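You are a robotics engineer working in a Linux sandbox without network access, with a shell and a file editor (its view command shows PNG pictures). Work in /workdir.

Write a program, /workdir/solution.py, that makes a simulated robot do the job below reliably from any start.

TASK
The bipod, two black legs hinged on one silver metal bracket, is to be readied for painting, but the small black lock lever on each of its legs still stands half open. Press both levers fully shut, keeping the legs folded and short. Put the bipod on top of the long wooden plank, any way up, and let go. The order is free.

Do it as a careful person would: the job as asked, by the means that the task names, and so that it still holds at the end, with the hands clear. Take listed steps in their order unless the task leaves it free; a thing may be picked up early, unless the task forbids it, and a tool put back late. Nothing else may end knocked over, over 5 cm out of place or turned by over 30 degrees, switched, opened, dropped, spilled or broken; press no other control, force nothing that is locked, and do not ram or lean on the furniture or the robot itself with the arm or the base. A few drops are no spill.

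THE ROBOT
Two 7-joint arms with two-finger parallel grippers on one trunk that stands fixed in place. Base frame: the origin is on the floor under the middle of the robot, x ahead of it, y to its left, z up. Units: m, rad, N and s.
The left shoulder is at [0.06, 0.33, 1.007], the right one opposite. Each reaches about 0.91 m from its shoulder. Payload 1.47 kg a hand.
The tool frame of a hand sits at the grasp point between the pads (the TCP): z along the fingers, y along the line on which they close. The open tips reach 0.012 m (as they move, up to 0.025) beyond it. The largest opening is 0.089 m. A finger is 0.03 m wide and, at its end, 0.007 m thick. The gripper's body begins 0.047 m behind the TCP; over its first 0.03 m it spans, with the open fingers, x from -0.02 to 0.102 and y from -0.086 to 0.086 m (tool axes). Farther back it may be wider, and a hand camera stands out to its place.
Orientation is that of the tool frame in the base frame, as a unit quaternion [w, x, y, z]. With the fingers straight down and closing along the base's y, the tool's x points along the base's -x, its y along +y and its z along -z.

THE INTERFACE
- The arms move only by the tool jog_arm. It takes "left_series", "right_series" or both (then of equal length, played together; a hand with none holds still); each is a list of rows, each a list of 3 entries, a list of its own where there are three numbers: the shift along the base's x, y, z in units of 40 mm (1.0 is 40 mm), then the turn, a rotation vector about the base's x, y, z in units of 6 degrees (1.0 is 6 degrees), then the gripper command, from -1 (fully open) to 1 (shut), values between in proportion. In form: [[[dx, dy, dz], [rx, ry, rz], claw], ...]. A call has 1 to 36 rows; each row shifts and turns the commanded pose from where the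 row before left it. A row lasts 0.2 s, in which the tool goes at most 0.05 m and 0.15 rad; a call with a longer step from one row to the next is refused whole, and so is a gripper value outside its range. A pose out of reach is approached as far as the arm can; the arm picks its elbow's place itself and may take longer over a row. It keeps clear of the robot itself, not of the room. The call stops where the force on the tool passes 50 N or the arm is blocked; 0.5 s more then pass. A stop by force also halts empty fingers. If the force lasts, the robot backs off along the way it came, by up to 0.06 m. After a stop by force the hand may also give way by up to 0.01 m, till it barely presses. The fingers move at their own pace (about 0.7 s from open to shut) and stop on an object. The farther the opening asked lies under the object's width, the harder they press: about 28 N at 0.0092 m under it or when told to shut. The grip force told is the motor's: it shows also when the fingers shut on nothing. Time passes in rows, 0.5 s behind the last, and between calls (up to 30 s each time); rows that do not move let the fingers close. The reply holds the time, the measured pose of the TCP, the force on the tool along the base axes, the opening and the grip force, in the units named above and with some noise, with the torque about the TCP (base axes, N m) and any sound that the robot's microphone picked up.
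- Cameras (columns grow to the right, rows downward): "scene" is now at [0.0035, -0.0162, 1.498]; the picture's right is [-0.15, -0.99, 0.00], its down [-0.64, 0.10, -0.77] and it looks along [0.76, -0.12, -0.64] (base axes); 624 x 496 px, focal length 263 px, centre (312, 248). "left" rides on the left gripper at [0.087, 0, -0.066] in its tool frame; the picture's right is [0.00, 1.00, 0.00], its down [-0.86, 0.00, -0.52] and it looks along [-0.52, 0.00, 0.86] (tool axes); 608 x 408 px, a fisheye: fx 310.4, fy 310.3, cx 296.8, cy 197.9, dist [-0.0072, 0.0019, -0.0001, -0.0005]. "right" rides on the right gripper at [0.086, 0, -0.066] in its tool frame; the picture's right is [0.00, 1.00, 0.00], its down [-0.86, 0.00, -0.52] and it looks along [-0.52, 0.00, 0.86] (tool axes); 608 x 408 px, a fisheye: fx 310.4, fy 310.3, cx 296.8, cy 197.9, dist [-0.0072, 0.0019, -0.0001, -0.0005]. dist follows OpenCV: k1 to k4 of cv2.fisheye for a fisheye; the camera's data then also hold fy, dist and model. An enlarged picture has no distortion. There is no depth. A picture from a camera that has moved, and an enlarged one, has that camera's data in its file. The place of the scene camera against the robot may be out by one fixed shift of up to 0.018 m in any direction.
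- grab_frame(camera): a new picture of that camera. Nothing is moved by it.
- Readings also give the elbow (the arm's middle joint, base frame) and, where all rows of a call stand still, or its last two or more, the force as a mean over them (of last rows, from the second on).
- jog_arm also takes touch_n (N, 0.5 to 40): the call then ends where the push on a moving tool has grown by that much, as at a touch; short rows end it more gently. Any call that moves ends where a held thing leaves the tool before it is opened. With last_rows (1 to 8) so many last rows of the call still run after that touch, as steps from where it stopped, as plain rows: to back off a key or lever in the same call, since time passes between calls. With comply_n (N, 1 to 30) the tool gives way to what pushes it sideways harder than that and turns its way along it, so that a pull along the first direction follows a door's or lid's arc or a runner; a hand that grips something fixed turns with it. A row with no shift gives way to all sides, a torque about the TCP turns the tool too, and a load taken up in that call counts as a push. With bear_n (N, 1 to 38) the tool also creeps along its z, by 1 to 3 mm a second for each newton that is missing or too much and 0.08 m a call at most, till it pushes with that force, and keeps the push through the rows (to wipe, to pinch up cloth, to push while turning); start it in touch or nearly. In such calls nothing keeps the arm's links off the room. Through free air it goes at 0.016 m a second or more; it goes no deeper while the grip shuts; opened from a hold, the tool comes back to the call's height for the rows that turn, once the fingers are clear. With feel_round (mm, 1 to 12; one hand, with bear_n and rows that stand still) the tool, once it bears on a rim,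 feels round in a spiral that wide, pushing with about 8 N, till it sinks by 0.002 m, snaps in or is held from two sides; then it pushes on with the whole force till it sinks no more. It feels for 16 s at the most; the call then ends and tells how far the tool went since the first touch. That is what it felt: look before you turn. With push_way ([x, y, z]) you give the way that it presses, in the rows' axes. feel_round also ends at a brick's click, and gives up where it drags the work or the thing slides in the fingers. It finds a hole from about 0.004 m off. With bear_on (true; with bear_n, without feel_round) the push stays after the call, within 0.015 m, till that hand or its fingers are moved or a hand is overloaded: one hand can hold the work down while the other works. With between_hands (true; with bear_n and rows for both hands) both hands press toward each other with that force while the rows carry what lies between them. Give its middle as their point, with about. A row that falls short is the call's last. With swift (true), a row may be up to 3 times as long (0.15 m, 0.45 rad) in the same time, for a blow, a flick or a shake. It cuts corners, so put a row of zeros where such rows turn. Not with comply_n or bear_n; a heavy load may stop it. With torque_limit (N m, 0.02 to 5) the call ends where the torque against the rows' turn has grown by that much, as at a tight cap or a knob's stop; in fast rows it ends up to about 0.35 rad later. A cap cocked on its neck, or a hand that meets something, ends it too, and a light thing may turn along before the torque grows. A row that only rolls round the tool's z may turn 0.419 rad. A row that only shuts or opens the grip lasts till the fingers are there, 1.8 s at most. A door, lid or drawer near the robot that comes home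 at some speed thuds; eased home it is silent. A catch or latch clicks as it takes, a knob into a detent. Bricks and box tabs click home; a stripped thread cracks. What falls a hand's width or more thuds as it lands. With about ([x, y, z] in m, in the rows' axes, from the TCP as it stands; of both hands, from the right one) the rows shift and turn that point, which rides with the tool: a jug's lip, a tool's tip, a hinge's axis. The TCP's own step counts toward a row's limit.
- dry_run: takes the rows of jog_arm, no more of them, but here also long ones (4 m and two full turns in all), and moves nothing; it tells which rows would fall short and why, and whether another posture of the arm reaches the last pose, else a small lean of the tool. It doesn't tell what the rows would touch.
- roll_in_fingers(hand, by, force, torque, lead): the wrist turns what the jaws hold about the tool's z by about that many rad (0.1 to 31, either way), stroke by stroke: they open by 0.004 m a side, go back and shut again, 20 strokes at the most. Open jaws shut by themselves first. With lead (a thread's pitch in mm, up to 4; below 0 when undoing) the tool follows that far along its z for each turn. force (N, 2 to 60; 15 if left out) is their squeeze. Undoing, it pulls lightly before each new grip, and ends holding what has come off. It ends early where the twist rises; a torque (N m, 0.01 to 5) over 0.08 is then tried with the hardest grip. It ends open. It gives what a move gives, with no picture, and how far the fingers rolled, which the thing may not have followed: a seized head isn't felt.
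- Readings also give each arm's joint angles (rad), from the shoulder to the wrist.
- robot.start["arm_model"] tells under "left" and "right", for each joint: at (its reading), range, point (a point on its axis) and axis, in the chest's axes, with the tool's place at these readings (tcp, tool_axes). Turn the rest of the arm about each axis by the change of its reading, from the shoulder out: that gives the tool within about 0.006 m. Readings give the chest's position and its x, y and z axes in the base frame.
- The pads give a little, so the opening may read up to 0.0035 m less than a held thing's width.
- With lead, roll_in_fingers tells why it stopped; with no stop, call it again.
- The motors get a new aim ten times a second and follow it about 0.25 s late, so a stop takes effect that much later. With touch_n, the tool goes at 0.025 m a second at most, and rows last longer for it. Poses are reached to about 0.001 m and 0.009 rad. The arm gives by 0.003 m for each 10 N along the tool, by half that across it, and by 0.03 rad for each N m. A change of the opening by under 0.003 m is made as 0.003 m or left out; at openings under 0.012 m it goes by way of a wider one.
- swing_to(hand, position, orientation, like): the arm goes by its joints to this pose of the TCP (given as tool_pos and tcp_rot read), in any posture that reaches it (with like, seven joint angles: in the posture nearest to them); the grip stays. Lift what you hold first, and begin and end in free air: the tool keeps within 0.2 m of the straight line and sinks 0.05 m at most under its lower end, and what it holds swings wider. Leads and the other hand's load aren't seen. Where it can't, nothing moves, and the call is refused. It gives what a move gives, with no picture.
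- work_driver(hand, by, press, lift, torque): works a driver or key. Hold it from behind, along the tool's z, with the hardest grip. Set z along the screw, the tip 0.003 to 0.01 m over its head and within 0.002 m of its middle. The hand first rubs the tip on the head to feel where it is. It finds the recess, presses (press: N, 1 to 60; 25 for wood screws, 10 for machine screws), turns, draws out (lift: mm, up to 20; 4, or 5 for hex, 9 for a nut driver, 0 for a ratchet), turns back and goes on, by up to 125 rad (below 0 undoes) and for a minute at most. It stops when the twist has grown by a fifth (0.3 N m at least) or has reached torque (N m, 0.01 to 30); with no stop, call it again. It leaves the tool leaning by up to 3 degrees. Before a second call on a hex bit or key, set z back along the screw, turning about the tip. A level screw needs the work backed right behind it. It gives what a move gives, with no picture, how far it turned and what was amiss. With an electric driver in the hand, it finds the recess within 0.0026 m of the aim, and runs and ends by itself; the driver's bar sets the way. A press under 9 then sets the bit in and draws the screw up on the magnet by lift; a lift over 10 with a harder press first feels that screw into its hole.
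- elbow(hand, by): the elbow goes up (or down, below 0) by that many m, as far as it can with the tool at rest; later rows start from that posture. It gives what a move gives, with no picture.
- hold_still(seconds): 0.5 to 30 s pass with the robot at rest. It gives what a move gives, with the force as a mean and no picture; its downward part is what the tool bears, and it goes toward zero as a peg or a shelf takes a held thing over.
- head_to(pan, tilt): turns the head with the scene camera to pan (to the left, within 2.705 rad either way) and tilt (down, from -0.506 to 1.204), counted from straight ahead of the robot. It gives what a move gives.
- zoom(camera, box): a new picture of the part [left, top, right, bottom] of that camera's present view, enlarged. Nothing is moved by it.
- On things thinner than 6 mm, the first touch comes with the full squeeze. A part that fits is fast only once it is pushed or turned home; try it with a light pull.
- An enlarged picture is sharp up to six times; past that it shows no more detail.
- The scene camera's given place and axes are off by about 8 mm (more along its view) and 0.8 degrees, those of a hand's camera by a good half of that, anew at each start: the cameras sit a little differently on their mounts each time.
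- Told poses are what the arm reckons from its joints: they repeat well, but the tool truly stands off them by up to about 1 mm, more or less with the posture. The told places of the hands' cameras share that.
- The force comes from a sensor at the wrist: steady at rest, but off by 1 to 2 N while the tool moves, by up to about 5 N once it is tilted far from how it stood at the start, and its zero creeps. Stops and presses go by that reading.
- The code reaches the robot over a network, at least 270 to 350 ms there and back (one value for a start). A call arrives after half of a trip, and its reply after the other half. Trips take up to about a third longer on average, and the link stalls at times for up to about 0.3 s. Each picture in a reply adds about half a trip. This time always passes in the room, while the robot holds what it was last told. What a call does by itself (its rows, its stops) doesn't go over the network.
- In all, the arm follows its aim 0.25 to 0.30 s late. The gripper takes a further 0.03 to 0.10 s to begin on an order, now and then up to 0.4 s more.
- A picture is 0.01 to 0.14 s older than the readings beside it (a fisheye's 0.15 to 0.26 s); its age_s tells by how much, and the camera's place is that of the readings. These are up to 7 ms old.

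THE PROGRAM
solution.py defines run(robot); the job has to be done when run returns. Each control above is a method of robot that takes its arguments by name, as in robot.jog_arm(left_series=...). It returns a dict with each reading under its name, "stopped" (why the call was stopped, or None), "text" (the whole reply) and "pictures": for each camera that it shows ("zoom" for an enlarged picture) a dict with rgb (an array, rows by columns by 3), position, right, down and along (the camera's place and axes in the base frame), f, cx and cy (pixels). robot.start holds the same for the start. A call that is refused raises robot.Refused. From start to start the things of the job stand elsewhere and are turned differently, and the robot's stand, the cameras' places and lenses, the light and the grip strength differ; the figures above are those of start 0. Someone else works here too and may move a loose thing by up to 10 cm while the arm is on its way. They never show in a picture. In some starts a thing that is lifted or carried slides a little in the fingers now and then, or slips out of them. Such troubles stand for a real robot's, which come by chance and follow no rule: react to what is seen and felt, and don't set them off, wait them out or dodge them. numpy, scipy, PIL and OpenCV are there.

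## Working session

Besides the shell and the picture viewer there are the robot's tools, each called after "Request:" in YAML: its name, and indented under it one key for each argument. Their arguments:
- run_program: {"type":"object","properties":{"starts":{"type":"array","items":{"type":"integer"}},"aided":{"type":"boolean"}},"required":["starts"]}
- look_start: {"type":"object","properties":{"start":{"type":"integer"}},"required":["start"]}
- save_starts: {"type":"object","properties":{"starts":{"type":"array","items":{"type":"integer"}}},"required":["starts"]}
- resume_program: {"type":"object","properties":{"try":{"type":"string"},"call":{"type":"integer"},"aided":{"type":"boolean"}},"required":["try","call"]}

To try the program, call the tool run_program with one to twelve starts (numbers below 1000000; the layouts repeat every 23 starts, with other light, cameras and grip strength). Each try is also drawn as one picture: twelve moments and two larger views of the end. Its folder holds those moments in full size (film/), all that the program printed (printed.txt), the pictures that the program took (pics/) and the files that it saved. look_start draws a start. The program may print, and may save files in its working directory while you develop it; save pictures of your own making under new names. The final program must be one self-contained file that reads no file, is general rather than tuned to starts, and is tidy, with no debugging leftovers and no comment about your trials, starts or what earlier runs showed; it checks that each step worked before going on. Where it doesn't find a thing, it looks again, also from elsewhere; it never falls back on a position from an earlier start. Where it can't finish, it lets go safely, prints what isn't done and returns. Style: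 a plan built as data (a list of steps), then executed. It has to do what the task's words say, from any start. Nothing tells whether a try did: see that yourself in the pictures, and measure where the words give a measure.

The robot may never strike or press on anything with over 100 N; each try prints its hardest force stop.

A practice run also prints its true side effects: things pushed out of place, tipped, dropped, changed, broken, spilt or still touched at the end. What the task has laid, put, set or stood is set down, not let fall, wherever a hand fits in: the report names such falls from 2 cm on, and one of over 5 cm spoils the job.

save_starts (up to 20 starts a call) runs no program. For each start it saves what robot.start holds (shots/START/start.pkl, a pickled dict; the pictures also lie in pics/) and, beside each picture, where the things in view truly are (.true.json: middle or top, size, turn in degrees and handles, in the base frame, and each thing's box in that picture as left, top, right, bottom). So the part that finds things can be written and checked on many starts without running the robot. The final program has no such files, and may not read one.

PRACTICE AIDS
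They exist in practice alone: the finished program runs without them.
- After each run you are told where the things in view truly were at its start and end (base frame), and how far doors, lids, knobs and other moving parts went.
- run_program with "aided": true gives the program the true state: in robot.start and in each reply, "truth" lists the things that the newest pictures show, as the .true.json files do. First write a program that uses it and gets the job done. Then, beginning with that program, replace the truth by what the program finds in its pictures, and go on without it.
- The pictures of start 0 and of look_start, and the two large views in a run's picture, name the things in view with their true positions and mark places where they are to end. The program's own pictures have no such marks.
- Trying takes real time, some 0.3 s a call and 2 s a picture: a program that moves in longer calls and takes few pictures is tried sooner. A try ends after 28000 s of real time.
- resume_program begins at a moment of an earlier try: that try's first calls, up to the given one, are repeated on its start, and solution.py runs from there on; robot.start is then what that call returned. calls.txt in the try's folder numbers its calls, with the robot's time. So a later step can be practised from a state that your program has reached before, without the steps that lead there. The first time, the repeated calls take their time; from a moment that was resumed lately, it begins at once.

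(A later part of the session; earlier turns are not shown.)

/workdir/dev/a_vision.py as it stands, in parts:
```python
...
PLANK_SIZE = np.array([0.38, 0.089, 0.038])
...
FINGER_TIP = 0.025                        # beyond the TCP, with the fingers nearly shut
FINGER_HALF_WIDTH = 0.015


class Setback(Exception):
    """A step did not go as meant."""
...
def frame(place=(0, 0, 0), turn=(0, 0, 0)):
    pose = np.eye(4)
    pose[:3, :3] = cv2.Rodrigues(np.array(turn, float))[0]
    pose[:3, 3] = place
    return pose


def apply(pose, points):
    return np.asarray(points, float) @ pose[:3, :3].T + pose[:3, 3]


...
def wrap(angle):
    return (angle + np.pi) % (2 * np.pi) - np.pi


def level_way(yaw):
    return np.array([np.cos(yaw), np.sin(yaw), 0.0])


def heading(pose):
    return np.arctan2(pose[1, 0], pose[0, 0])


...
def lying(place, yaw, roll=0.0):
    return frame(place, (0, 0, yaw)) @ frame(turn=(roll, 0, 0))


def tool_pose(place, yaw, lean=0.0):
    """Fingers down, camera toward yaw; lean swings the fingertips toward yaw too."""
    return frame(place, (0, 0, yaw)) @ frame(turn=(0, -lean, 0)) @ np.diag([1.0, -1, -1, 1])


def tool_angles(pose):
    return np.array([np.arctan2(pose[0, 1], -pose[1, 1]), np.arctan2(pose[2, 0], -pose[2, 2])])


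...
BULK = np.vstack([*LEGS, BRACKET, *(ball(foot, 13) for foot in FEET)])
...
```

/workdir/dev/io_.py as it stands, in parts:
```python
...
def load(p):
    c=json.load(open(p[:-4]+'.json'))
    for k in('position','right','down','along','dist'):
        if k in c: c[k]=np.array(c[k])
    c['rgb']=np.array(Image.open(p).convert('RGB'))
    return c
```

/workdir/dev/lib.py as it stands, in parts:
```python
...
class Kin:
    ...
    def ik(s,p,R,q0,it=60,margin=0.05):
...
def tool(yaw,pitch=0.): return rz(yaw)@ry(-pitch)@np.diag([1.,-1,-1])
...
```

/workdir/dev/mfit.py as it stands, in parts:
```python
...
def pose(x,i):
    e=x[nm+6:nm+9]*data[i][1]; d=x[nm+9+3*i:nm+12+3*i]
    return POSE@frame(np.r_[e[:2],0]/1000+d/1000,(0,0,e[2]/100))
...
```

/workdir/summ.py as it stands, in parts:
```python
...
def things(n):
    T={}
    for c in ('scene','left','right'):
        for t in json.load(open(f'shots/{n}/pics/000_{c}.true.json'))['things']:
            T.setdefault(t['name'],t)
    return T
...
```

View /workdir/pics/a.png

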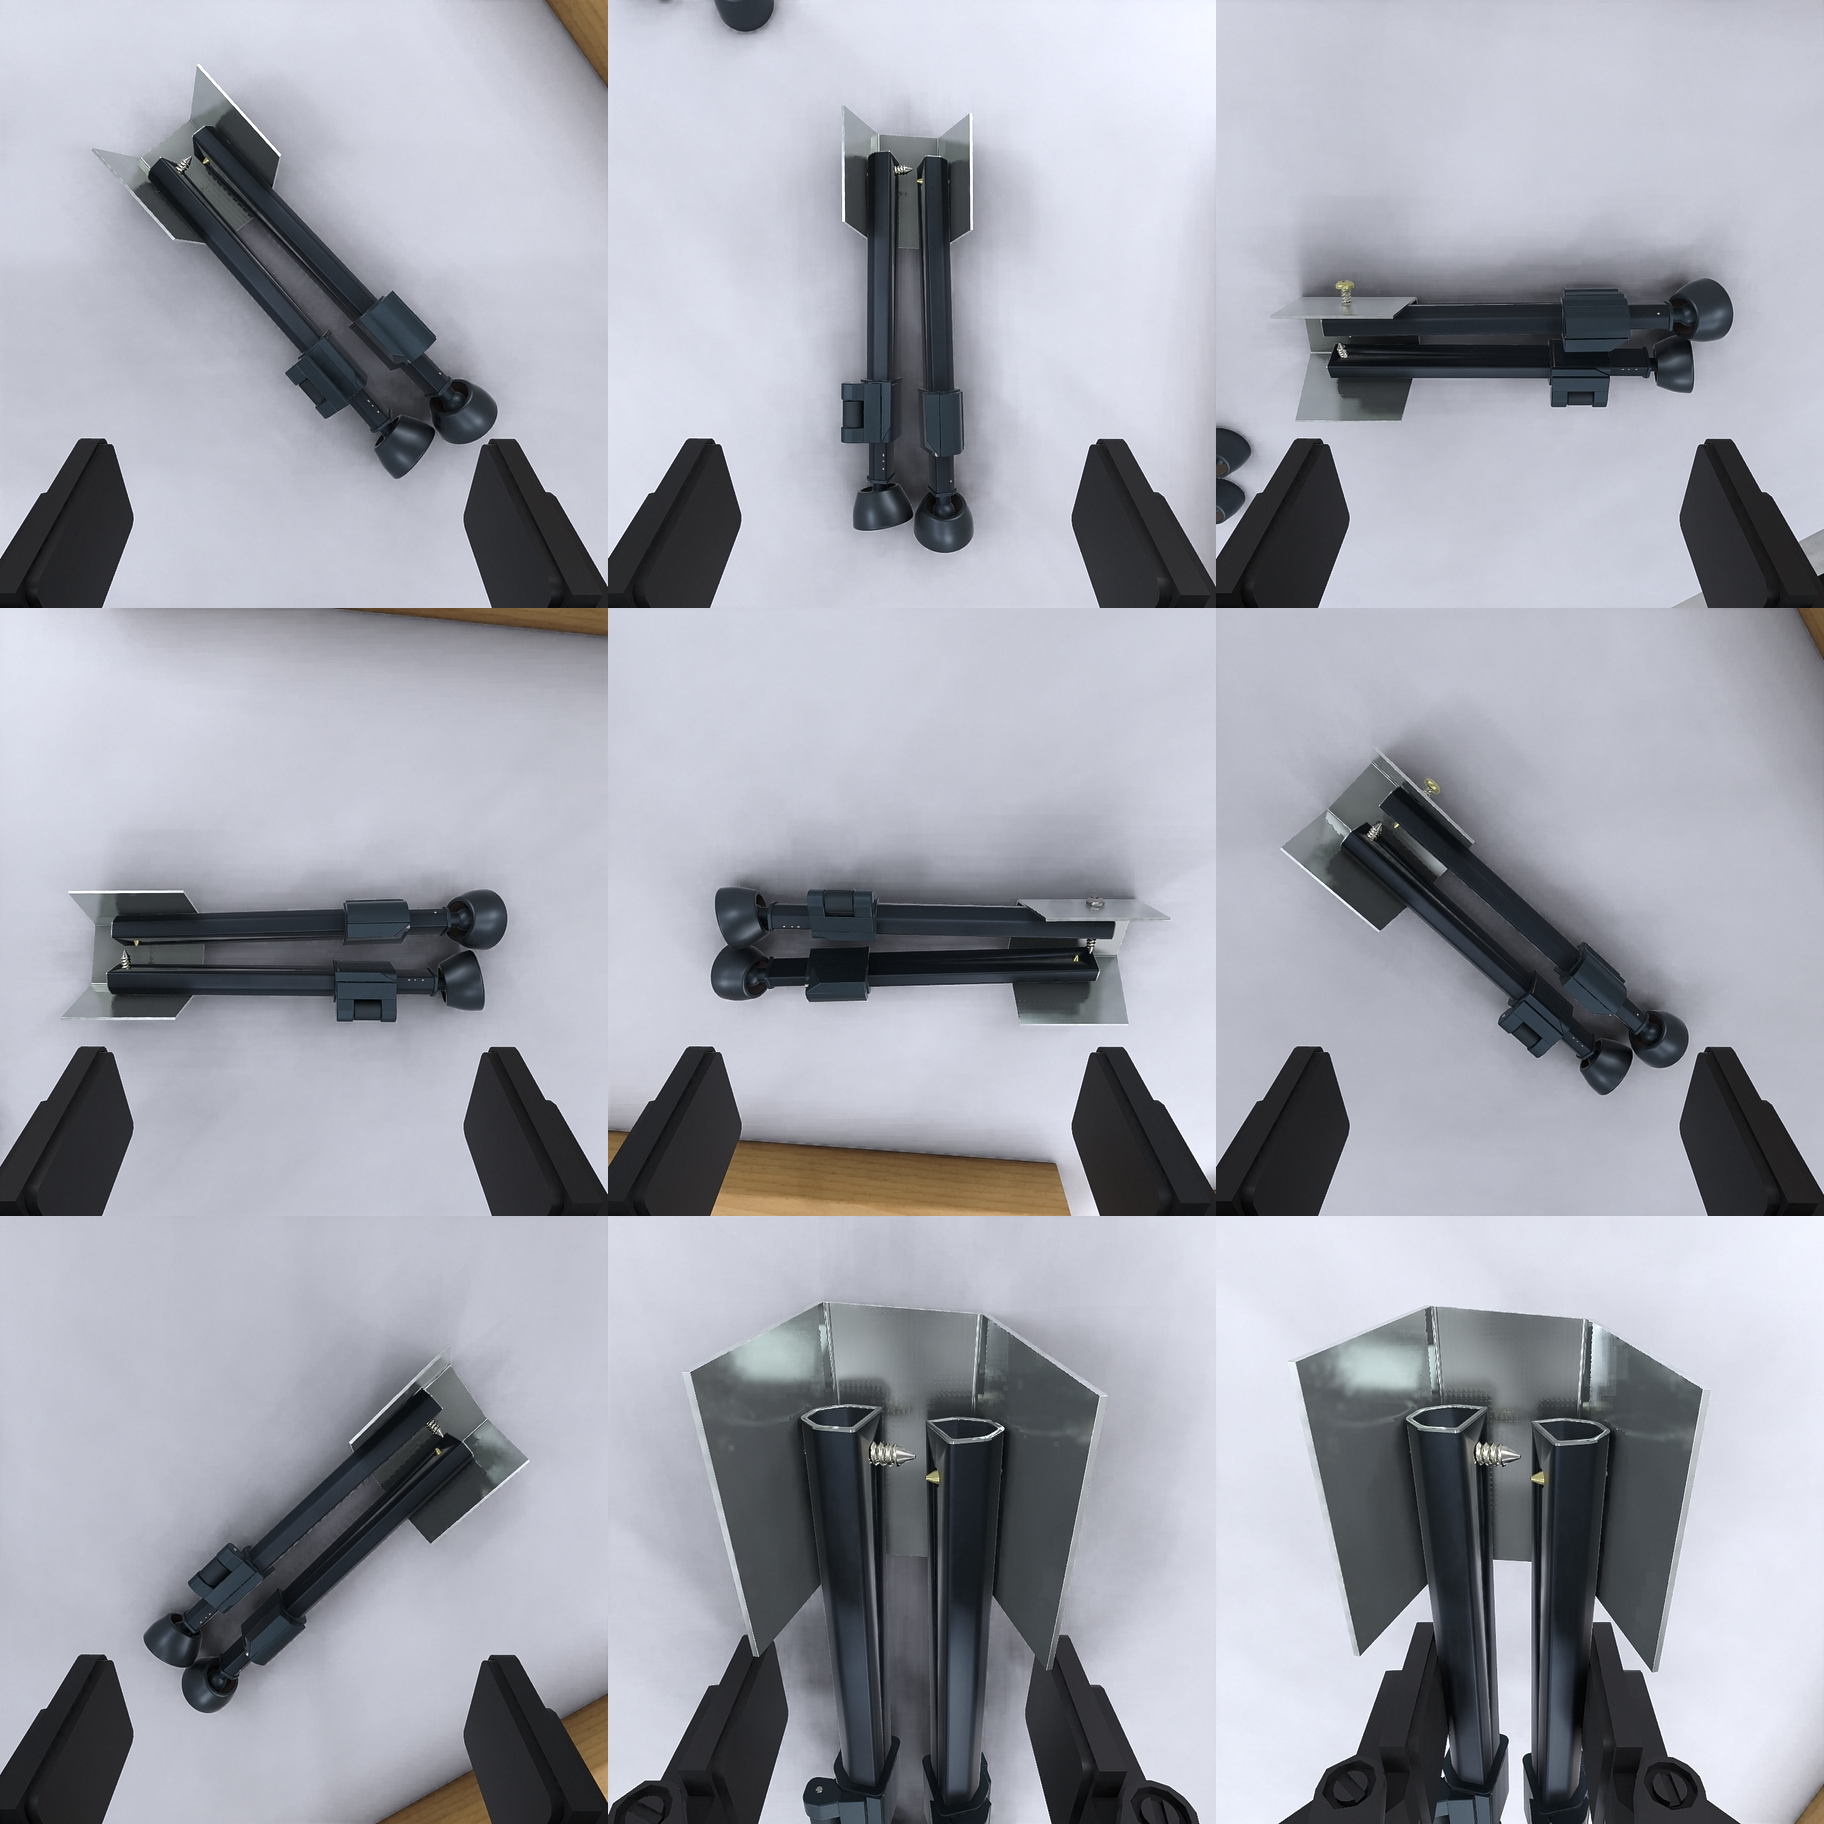

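```bash
cd /workdir && cat > dev/t_reach.py <<'E'
import sys; sys.path.insert(0,'/workdir/dev'); sys.path.insert(0,'/workdir')
from a_vision import *; from summ import things
S=np.array([0.06,0.33,1.007])
def slack(p,S=S):
    z=p[:3,2]; d=p[:3,3]-0.247*z-S; a=d@z; r=np.linalg.norm(d-a*z)
    yaw,lean=tool_angles(p); tw=abs(wrap(yaw-np.arctan2(d[1],d[0])))
    return min(0.649-np.hypot(a,r-0.076),0.02+0.1*(2.1-1.3*lean-tw))
def hold(B,c,turn,lean,H=0.035):
    yaw=heading(B)+turn; corner=apply(B,c)+level_way(yaw)*(H*np.tan(lean)-0.03*np.cos(lean))/2*(H>0)
    return tool_pose(corner,yaw,lean)@frame((0.015,0,-0.025))
holds={'legs':[((0.013,0,-0.011),t,l,0.035) for t in(0,np.pi) for l in np.radians([0,10,20,30,40])],
'legs50':[((0.013,0,-0.011),t,l,0.035) for t in(0,np.pi) for l in np.radians([50])],
'bracket':[((0.067,0,0.005),t,l,0.02) for t in(0,np.pi) for l in np.radians([0,10,20,30,40,50])],
'collar':[((-0.033,0,-0.011),t,l,0.02) for t in(0,np.pi) for l in np.radians([0,10,20,30,40,50])],
'wing':[((0.067,s*0.0315,0.005),-s*np.pi/2,l,0) for s in(1,-1) for l in np.radians([30,40,50])]}
print('axis angle (bracket direction rel. radial)',list(range(0,181,15)))
for k,H in holds.items():
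    row=[]
    for a in range(0,181,15):
        best=0
        for D in np.arange(0.6,1.0,0.005):
            B=lying([0.06+D,0.33,0.815],np.radians(a))
            if max(slack(hold(B,*h)) for h in H)>0.015: best=D
        row.append('%.2f'%best)
    print('%8s'%k,*row)
for n in range(12):
    T=things(n); b=T['bipod']; B=lying([*b['centre'][:2],0.8],np.radians(b['yaw']))@frame((-0.073,0,0.015))
    t=T['length of timber']; P=lying([*t['centre'][:2],0.838],np.radians(t['yaw']))
    d=B[:2,3]-S[:2]; q=apply(np.linalg.inv(P)@B,BULK); gap=np.linalg.norm(np.maximum(np.abs(q[:,:2])-PLANK_SIZE[:2]/2,0),axis=1).min()
    print(n,'bip',B[:2,3].round(2),'D %.2f'%np.linalg.norm(d),'ang %4.0f'%np.degrees(wrap(heading(B)-np.arctan2(d[1],d[0]))),'gap %.3f'%gap,'plank',t['centre'][:2],t['yaw'],'DL %.2f DR %.2f'%(np.linalg.norm(P[:2,3]-S[:2]),np.linalg.norm(P[:2,3]-S[:2]*(1,-1))),
      [(k,v['centre'],v['size']) for k,v in T.items() if 'drill' in k][:1])
print({k:(v.get('centre'),v.get('size')) for k,v in things(4).items()})
E
python3 dev/t_reach.py
```

```text
axis angle (bracket direction rel. radial) [0, 15, 30, 45, 60, 75, 90, 105, 120, 135, 150, 165, 180]
    legs 0.84 0.83 0.82 0.80 0.77 0.73 0.71 0.73 0.77 0.82 0.84 0.86 0.86
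  legs50 0.85 0.85 0.84 0.81 0.00 0.00 0.00 0.00 0.00 0.83 0.86 0.87 0.88
 bracket 0.81 0.81 0.80 0.79 0.75 0.72 0.71 0.73 0.79 0.85 0.91 0.94 0.94
  collar 0.91 0.90 0.88 0.83 0.78 0.73 0.71 0.73 0.77 0.81 0.83 0.84 0.84
    wing 0.00 0.00 0.71 0.77 0.84 0.88 0.91 0.92 0.92 0.90 0.85 0.00 0.00
0 bip [0.69 0.26] D 0.64 ang   31 gap 0.188 plank [0.582, -0.166] -67.0 DL 0.72 DR 0.55 []
1 bip [0.82 0.18] D 0.77 ang -147 gap 0.077 plank [0.641, 0.0] 180.0 DL 0.67 DR 0.67 []
2 bip [0.7  0.23] D 0.64 ang  -17 gap 0.087 plank [0.836, 0.05] -171.0 DL 0.82 DR 0.86 []
3 bip [0.79 0.16] D 0.75 ang   59 gap 0.004 plank [0.634, 0.014] -174.0 DL 0.66 DR 0.67 []
4 bip [0.79 0.38] D 0.74 ang  177 gap 0.324 plank [0.674, -0.015] -179.0 DL 0.70 DR 0.69 []
5 bip [ 0.68 -0.03] D 0.71 ang   -8 gap 0.171 plank [0.523, -0.322] -64.0 DL 0.80 DR 0.46 []
6 bip [0.79 0.15] D 0.75 ang   71 gap 0.061 plank [0.654, -0.008] -20.0 DL 0.68 DR 0.68 []
7 bip [0.9  0.24] D 0.84 ang -106 gap 0.175 plank [0.682, -0.172] -106.0 DL 0.80 DR 0.64 []
8 bip [0.74 0.04] D 0.74 ang   70 gap 0.040 plank [0.637, -0.27] -85.0 DL 0.83 DR 0.58 []
9 bip [0.7  0.07] D 0.69 ang  -22 gap 0.164 plank [0.568, -0.32] 67.0 DL 0.82 DR 0.51 []
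10 bip [0.73 0.33] D 0.67 ang  -28 gap 0.254 plank [0.781, -0.04] 163.0 DL 0.81 DR 0.78 []
11 bip [0.68 0.27] D 0.62 ang   48 gap 0.132 plank [0.744, 0.049] -144.0 DL 0.74 DR 0.78 []
{'left leg lock lever': ([0.826, 0.358, 0.825], None), 'right leg lock lever': ([0.83, 0.399, 0.833], None), 'bipod': ([0.722, 0.381, 0.82], [0.056, 0.053, 0.04]), 'length of timber': ([0.674, -0.015, 0.819], [0.38, 0.089, 0.038]), 'spare rubber foot': ([0.735, 0.525, 0.808], [0.028, 0.028, 0.016]), 'right bipod leg': ([0.792, 0.394, 0.817], None), 'left bipod leg': ([0.788, 0.369, 0.814], None), 'marker pen': ([0.73, 0.67, 0.809], [0.135, 0.02, 0.018])}
```

```bash
cd /workdir && cat > dev/t_near.py <<'E'
import sys; sys.path.insert(0,'/workdir/dev'); sys.path.insert(0,'/workdir')
from lib import *
s=pickle.load(open('shots/0/start.pkl','rb')); K=Kin(s,'left'); print(K.rng.tolist()); print(s['arm_model']['left']['point'])
for z in (0.83,0.92,1.12):
  print('z',z)
  for lean in (0,20,31,40,50,60):
    q=np.array([0,0.3,0,2.2,0,1.5,0]); out=[]
    for D in np.arange(0.70,0.2,-0.05):
        q,e=K.ik(np.array([0.06+D,0.33,z]),tool(0,np.radians(lean)),q)
        out.append('%.2f:%5.2f/%5.2f%s'%(D,q[3],q[5],'!' if e>1e-3 else ' '))
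    print('%2d'%lean,*out)
E
python3 dev/t_near.py
```

```text
[[-3.05433, 3.05433], [-2.02458, 2.05949], [-3.05433, 3.05433], [-0.05236, 3.15905], [-3.05433, 3.05433], [-1.65806, 3.10669], [-3.05433, 3.05433]]
[[0.06, 0.33, 0.0], [0.06, 0.33, 0.0], [-0.0237, 0.5121, 0.2137], [0.0177, 0.4974, 0.2425], [0.3115, 0.3206, 0.3181], [0.3115, 0.3206, 0.3181], [0.3726, 0.2754, 0.2211]]
z 0.83
 0 0.70: 0.91/ 1.22  0.65: 1.35/ 1.04  0.60: 1.64/ 0.92  0.55: 1.89/ 0.83  0.50: 2.10/ 0.75  0.45: 2.30/ 0.70  0.40: 2.48/ 0.66  0.35: 2.65/ 0.64  0.30: 2.82/ 0.65  0.25: 2.98/ 0.72 
20 0.70: 1.55/ 0.53  0.65: 1.81/ 0.42  0.60: 2.04/ 0.33  0.55: 2.24/ 0.26  0.50: 2.43/ 0.20  0.45: 2.61/ 0.15  0.40: 2.78/ 0.13  0.35: 2.95/ 0.14  0.30: 3.11/ 0.20! 0.25: 3.11/ 0.57!
31 0.70: 1.75/ 0.19  0.65: 1.98/ 0.09  0.60: 2.19/ 0.00  0.55: 2.38/-0.07  0.50: 2.57/-0.14  0.45: 2.74/-0.19  0.40: 2.91/-0.22  0.35: 3.08/-0.23  0.30: 3.11/-0.07! 0.25: 3.11/ 1.26!
40 0.70: 1.86/-0.08  0.65: 2.08/-0.18  0.60: 2.28/-0.27  0.55: 2.47/-0.36  0.50: 2.64/-0.43  0.45: 2.81/-0.50  0.40: 2.98/-0.56  0.35: 3.11/-0.60! 0.30: 3.11/ 1.02! 0.25: 3.11/ 1.29!
50 0.70: 1.94/-0.38  0.65: 2.14/-0.48  0.60: 2.34/-0.58  0.55: 2.52/-0.68  0.50: 2.69/-0.77  0.45: 2.85/-0.87  0.40: 3.01/-0.98  0.35: 3.11/-1.10! 0.30: 3.11/-1.21! 0.25: 3.11/ 1.70!
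60 0.70: 1.95/-0.66  0.65: 2.16/-0.77  0.60: 2.34/-0.88  0.55: 2.52/-0.99  0.50: 2.68/-1.11  0.45: 2.83/-1.24  0.40: 2.97/-1.39  0.35: 3.09/-1.58  0.30: 3.11/-1.61! 0.25: 3.11/-1.61!
z 0.92
 0 0.70: 0.65/ 1.49  0.65: 1.22/ 1.25  0.60: 1.54/ 1.13  0.55: 1.79/ 1.05  0.50: 2.00/ 0.99  0.45: 2.20/ 0.96  0.40: 2.37/ 0.94  0.35: 2.53/ 0.96  0.30: 2.68/ 1.00  0.25: 2.81/ 1.10 
20 0.70: 1.48/ 0.72  0.65: 1.75/ 0.63  0.60: 1.97/ 0.56  0.55: 2.18/ 0.51  0.50: 2.36/ 0.47  0.45: 2.53/ 0.47  0.40: 2.69/ 0.49  0.35: 2.84/ 0.55  0.30: 2.98/ 0.68  0.25: 3.10/ 0.90 
31 0.70: 1.71/ 0.38  0.65: 1.95/ 0.30  0.60: 2.16/ 0.23  0.55: 2.35/ 0.19  0.50: 2.52/ 0.16  0.45: 2.69/ 0.16  0.40: 2.85/ 0.20  0.35: 3.01/ 0.29  0.30: 3.11/ 0.50! 0.25: 3.11/ 0.98!
40 0.70: 1.85/ 0.11  0.65: 2.07/ 0.03  0.60: 2.27/-0.04  0.55: 2.46/-0.09  0.50: 2.64/-0.11  0.45: 2.80/-0.12  0.40: 2.97/-0.08  0.35: 3.11/ 0.04! 0.30: 3.11/ 0.49! 0.25: 3.11/ 1.16!
50 0.70: 1.96/-0.20  0.65: 2.17/-0.28  0.60: 2.37/-0.35  0.55: 2.55/-0.41  0.50: 2.72/-0.45  0.45: 2.89/-0.47  0.40: 3.06/-0.45  0.35: 3.11/-0.29! 0.30: 3.11/ 0.89! 0.25: 3.11/ 1.17!
60 0.70: 2.02/-0.49  0.65: 2.22/-0.58  0.60: 2.41/-0.66  0.55: 2.59/-0.74  0.50: 2.77/-0.80  0.45: 2.93/-0.86  0.40: 3.10/-0.89  0.35: 3.11/-0.80! 0.30: 3.11/ 0.84! 0.25: 3.11/ 2.87!
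z 1.12
 0 0.70: 0.62/ 1.69! 0.65: 0.62/ 1.77! 0.60: 0.81/ 1.76  0.55: 1.22/ 1.62  0.50: 1.49/ 1.56  0.45: 1.69/ 1.53  0.40: 1.86/ 1.53  0.35: 2.01/ 1.55  0.30: 2.13/ 1.60  0.25: 2.22/ 1.66 
20 0.70: 0.88/ 1.31  0.65: 1.28/ 1.17  0.60: 1.54/ 1.10  0.55: 1.75/ 1.07  0.50: 1.93/ 1.06  0.45: 2.08/ 1.07  0.40: 2.22/ 1.11  0.35: 2.33/ 1.18  0.30: 2.41/ 1.27  0.25: 2.48/ 1.38 
31 0.70: 1.32/ 0.90  0.65: 1.58/ 0.83  0.60: 1.80/ 0.79  0.55: 1.98/ 0.77  0.50: 2.14/ 0.78  0.45: 2.28/ 0.81  0.40: 2.40/ 0.88  0.35: 2.50/ 0.97  0.30: 2.58/ 1.09  0.25: 2.62/ 1.23 
40 0.70: 1.55/ 0.61  0.65: 1.78/ 0.56  0.60: 1.98/ 0.53  0.55: 2.15/ 0.52  0.50: 2.30/ 0.54  0.45: 2.43/ 0.59  0.40: 2.55/ 0.67  0.35: 2.64/ 0.78  0.30: 2.71/ 0.93  0.25: 2.75/ 1.11 
50 0.70: 1.74/ 0.30  0.65: 1.95/ 0.26  0.60: 2.14/ 0.24  0.55: 2.31/ 0.24  0.50: 2.46/ 0.27  0.45: 2.59/ 0.33  0.40: 2.71/ 0.43  0.35: 2.80/ 0.57  0.30: 2.86/ 0.76  0.25: 2.89/ 0.98 
60 0.70: 1.88/-0.00  0.65: 2.09/-0.05  0.60: 2.27/-0.07  0.55: 2.44/-0.07  0.50: 2.59/-0.03  0.45: 2.73/ 0.04  0.40: 2.85/ 0.16  0.35: 2.95/ 0.34  0.30: 3.01/ 0.59  0.25: 3.04/ 0.87 
```

```bash
cd /workdir && grep -rn "touch\|stopped" runs/00[45]_start11/printed.txt | cut -c1-330 | head; sed -n 52,77p runs/005_start11/printed.txt | cut -c1-250; cat runs/005_start11/pics/006_zoom.json runs/005_start11/pics/012_zoom.json; cat runs/005_start11/calls.txt | head -20
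```

```text
runs/004_start11/printed.txt:3:move left [0.56 0.36 0.8 ] got [0.5604 0.3604 0.8126] rot err 0.004 F [0.0, -0.3, 0.8] w 0.0887 stopped in row 12 (left hand): the force on the tool changed by as much as was asked; the commanded pose now lies on the row's line, as far along as the tool got
runs/004_start11/printed.txt:7:move left [0.56 0.36 0.8 ] got [0.5595 0.3604 0.824 ] rot err 0.004 F [-0.3, 0.6, 0.4] w 0.0447 stopped in row 7 (left hand): the force on the tool changed by as much as was asked; the commanded pose now lies on the row's line, as far along as the tool got
runs/004_start11/printed.txt:11:move left [0.56 0.36 0.8 ] got [0.5604 0.3599 0.8254] rot err 0.005 F [0.2, -0.2, 0.2] w 0.0287 stopped in row 7 (left hand): the force on the tool changed by as much as was asked; the commanded pose now lies on the row's line, as far along as the tool got
runs/004_start11/printed.txt:15:move left [0.56 0.36 0.8 ] got [0.5598 0.36   0.8257] rot err 0.008 F [0.3, -0.3, 0.7] w 0.0136 stopped in row 7 (left hand): the force on the tool changed by as much as was asked; the commanded pose now lies on the row's line, as far along as the tool got
runs/004_start11/printed.txt:19:move left [0.56 0.36 0.8 ] got [0.5598 0.3608 0.8249] rot err 0.005 F [0.3, -0.3, 0.8] w 0.0 stopped in row 7 (left hand): the force on the tool changed by as much as was asked; the commanded pose now lies on the row's line, as far along as the tool got
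runs/005_start11/printed.txt:23:go left [0.6708 0.2228 0.8505] err [ 0.3 -0.9  2.9] rot 0.006 F [0.4, -0.5, 0.8] [0.01, -0.02, 0.0] w 0.0 stopped in row 15 (left hand): the force on the tool changed by as much as was asked; the commanded pose now lies on the row's line, as far along as the tool got [0.195, 0.618, -0.028, 1.51, 0
[0.1, -0.1, -1.6] [0.02, -0.01, -0.02]
grip left -1 0.0887 0.1 [0.2, -0.2, -0.3]
time: 100.0
left_tool_pos: [0.6886, 0.2752, 0.8754]
left_tcp_rot: [0.0, 0.934, 0.357, 0.001]
left_contact_force: [0.2, -0.2, -0.3]
left_mean force: [0.17, -0.14, -0.7]
left_moment: [0.03, 0.01, -0.02]
left_grip_width: 0.0887
left_finger_force: 0.1
left_joint angles: [0.119, 0.634, -0.042, 1.419, 0.028, 1.089, 0.801]
left_elbow: [0.2739, 0.307, 1.2121]
right_tool_pos: [0.4202, -0.4499, 1.0798]
right_tcp_rot: [0.001, 0.989, -0.149, 0.0]
right_contact_force: [0.1, 0.2, -0.2]
right_mean force: [0.2, 0.14, -0.21]
right_moment: [-0.03, 0.0, 0.02]
right_grip_width: 0.0887
right_finger_force: 0.1
right_joint angles: [-0.316, -0.335, -0.003, 2.054, -0.003, 1.422, -0.021]
right_elbow: [0.0152, -0.316, 1.301]
left joints allow a turn about the tool's z of: [4.189, -2.443]
chest position: [0.0001, 0.0001, 1.0072]
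chest axes: [[1.0, 0.0, 0.0], [0.0, 1.0, 0.0], [0.0, 0.0, 1.0]]
head pan, tilt: [0.0, 0.752]
go left [0.6894 0.2749 0.92  ] err [-0.1 -0.1  0. ] rot 0.006 F [0.1, -0.6, -0.1] [0.08, 0.0, -0.01] w 0.0887 None [0.12, 0.6, -0.045, 1.342, 0.028, 1.203, 0.812] []
{"position": [0.0016, 0.0, 1.4923], "right": [-0.0003, -1.0, 0.0], "down": [-0.6832, 0.0002, -0.7302], "along": [0.7302, -0.0002, -0.6832], "f": 409.9, "cx": 315.3, "cy": 236.5, "age_s": 0.044}{"position": [0.6192, 0.4199, 1.0002], "right": [0.0041, -1.0, -0.0039], "down": [-1.0, -0.0041, 0.0025], "along": [-0.0025, 0.0039, -1.0], "f": 381.0, "cx": 296.5, "cy": 236.9, "age_s": 0.197}1 3.6 s swing_to
2 7.8 s swing_to
3 9.4 s head_to
4 9.8 s grab_frame
5 10.4 s zoom
6 13.2 s jog_arm
7 13.6 s grab_frame
8 16.8 s jog_arm
9 17.2 s grab_frame
10 17.8 s zoom
11 19.7 s jog_arm
12 20.1 s grab_frame
13 20.7 s zoom
14 22.6 s jog_arm
15 25.1 s jog_arm
16 25.4 s zoom
17 28.1 s jog_arm
18 28.6 s zoom
19 30.8 s jog_arm
20 31.2 s zoom
```

```bash
cd /workdir && python3 - <<'E'
import re
s=open('dev/a_vision.py').read()
s=s.replace('''FINGER_HALF_WIDTH = 0.015
''','''FINGER_HALF_WIDTH = 0.015
WRIST = 0.247                             # behind the TCP
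CRUISE = 0.925                            # TCP height that clears what lies on the bench
''')
s=s.replace('''def tool_pose(place, yaw, lean=0.0):
    """Fingers down, camera toward yaw; lean swings the fingertips toward yaw too."""
    return frame(place, (0, 0, yaw)) @ frame(turn=(0, -lean, 0)) @ np.diag([1.0, -1, -1, 1])


def tool_angles(pose):
    return np.array([np.arctan2(pose[0, 1], -pose[1, 1]), np.arctan2(pose[2, 0], -pose[2, 2])])
''','''def upright(pose):
    return pose[2, 2] > 0.985


def apart(one, other):
    return np.linalg.norm((one - other)[:3, 3])


def tool_pose(place, yaw, lean=0.0):
    """Fingers down, camera toward yaw; lean swings the fingertips toward yaw too."""
    return frame(place, (0, 0, yaw)) @ frame(turn=(0, -lean, 0)) @ np.diag([1.0, -1, -1, 1])


def tool_angles(pose):
    return np.array([np.arctan2(pose[0, 1], -pose[1, 1]), np.arctan2(pose[2, 0], -pose[2, 2])])


def between(start, goal, count):
    """Tool poses from start to goal; the camera never swings past the robot's side of the hand."""
    shares = np.arange(1, count + 1)[:, None] / count
    first, last = (np.r_[pose[:3, 3], tool_angles(pose)] for pose in (start, goal))
    return [tool_pose(row[:3], *row[3:]) for row in first + shares * (last - first)]


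def fingertip_pose(edge, yaw, lean):
    """The tool pose that puts the lowest edge of the fingertips at this place."""
    return tool_pose(edge, yaw, lean) @ frame((FINGER_HALF_WIDTH, 0, -FINGER_TIP))


def backed_off(pose):
    """The tool drawn back along its fingers, clear of the work."""
    return pose @ frame((0, 0, max(CRUISE - pose[2, 3], 0.07) / pose[2, 2]))
''')
open('dev/a_vision.py','w').write(s)
E
grep -n "def search" -A32 dev/a_vision.py | head -5
```

```text
252:def search(view, image, shape, centre, extent, cell, count):
253-    """The likeliest level poses of a shape within extent of centre, the best first."""
254-    half = int(np.abs(np.vstack(shape.crisp + shape.rough)).max() / cell * 1.1) + 12
255-    cells = int(extent / cell)
256-    evidence = np.nan_to_num(2 * view.from_above(image, centre, cells + half, cell) - 1)
```

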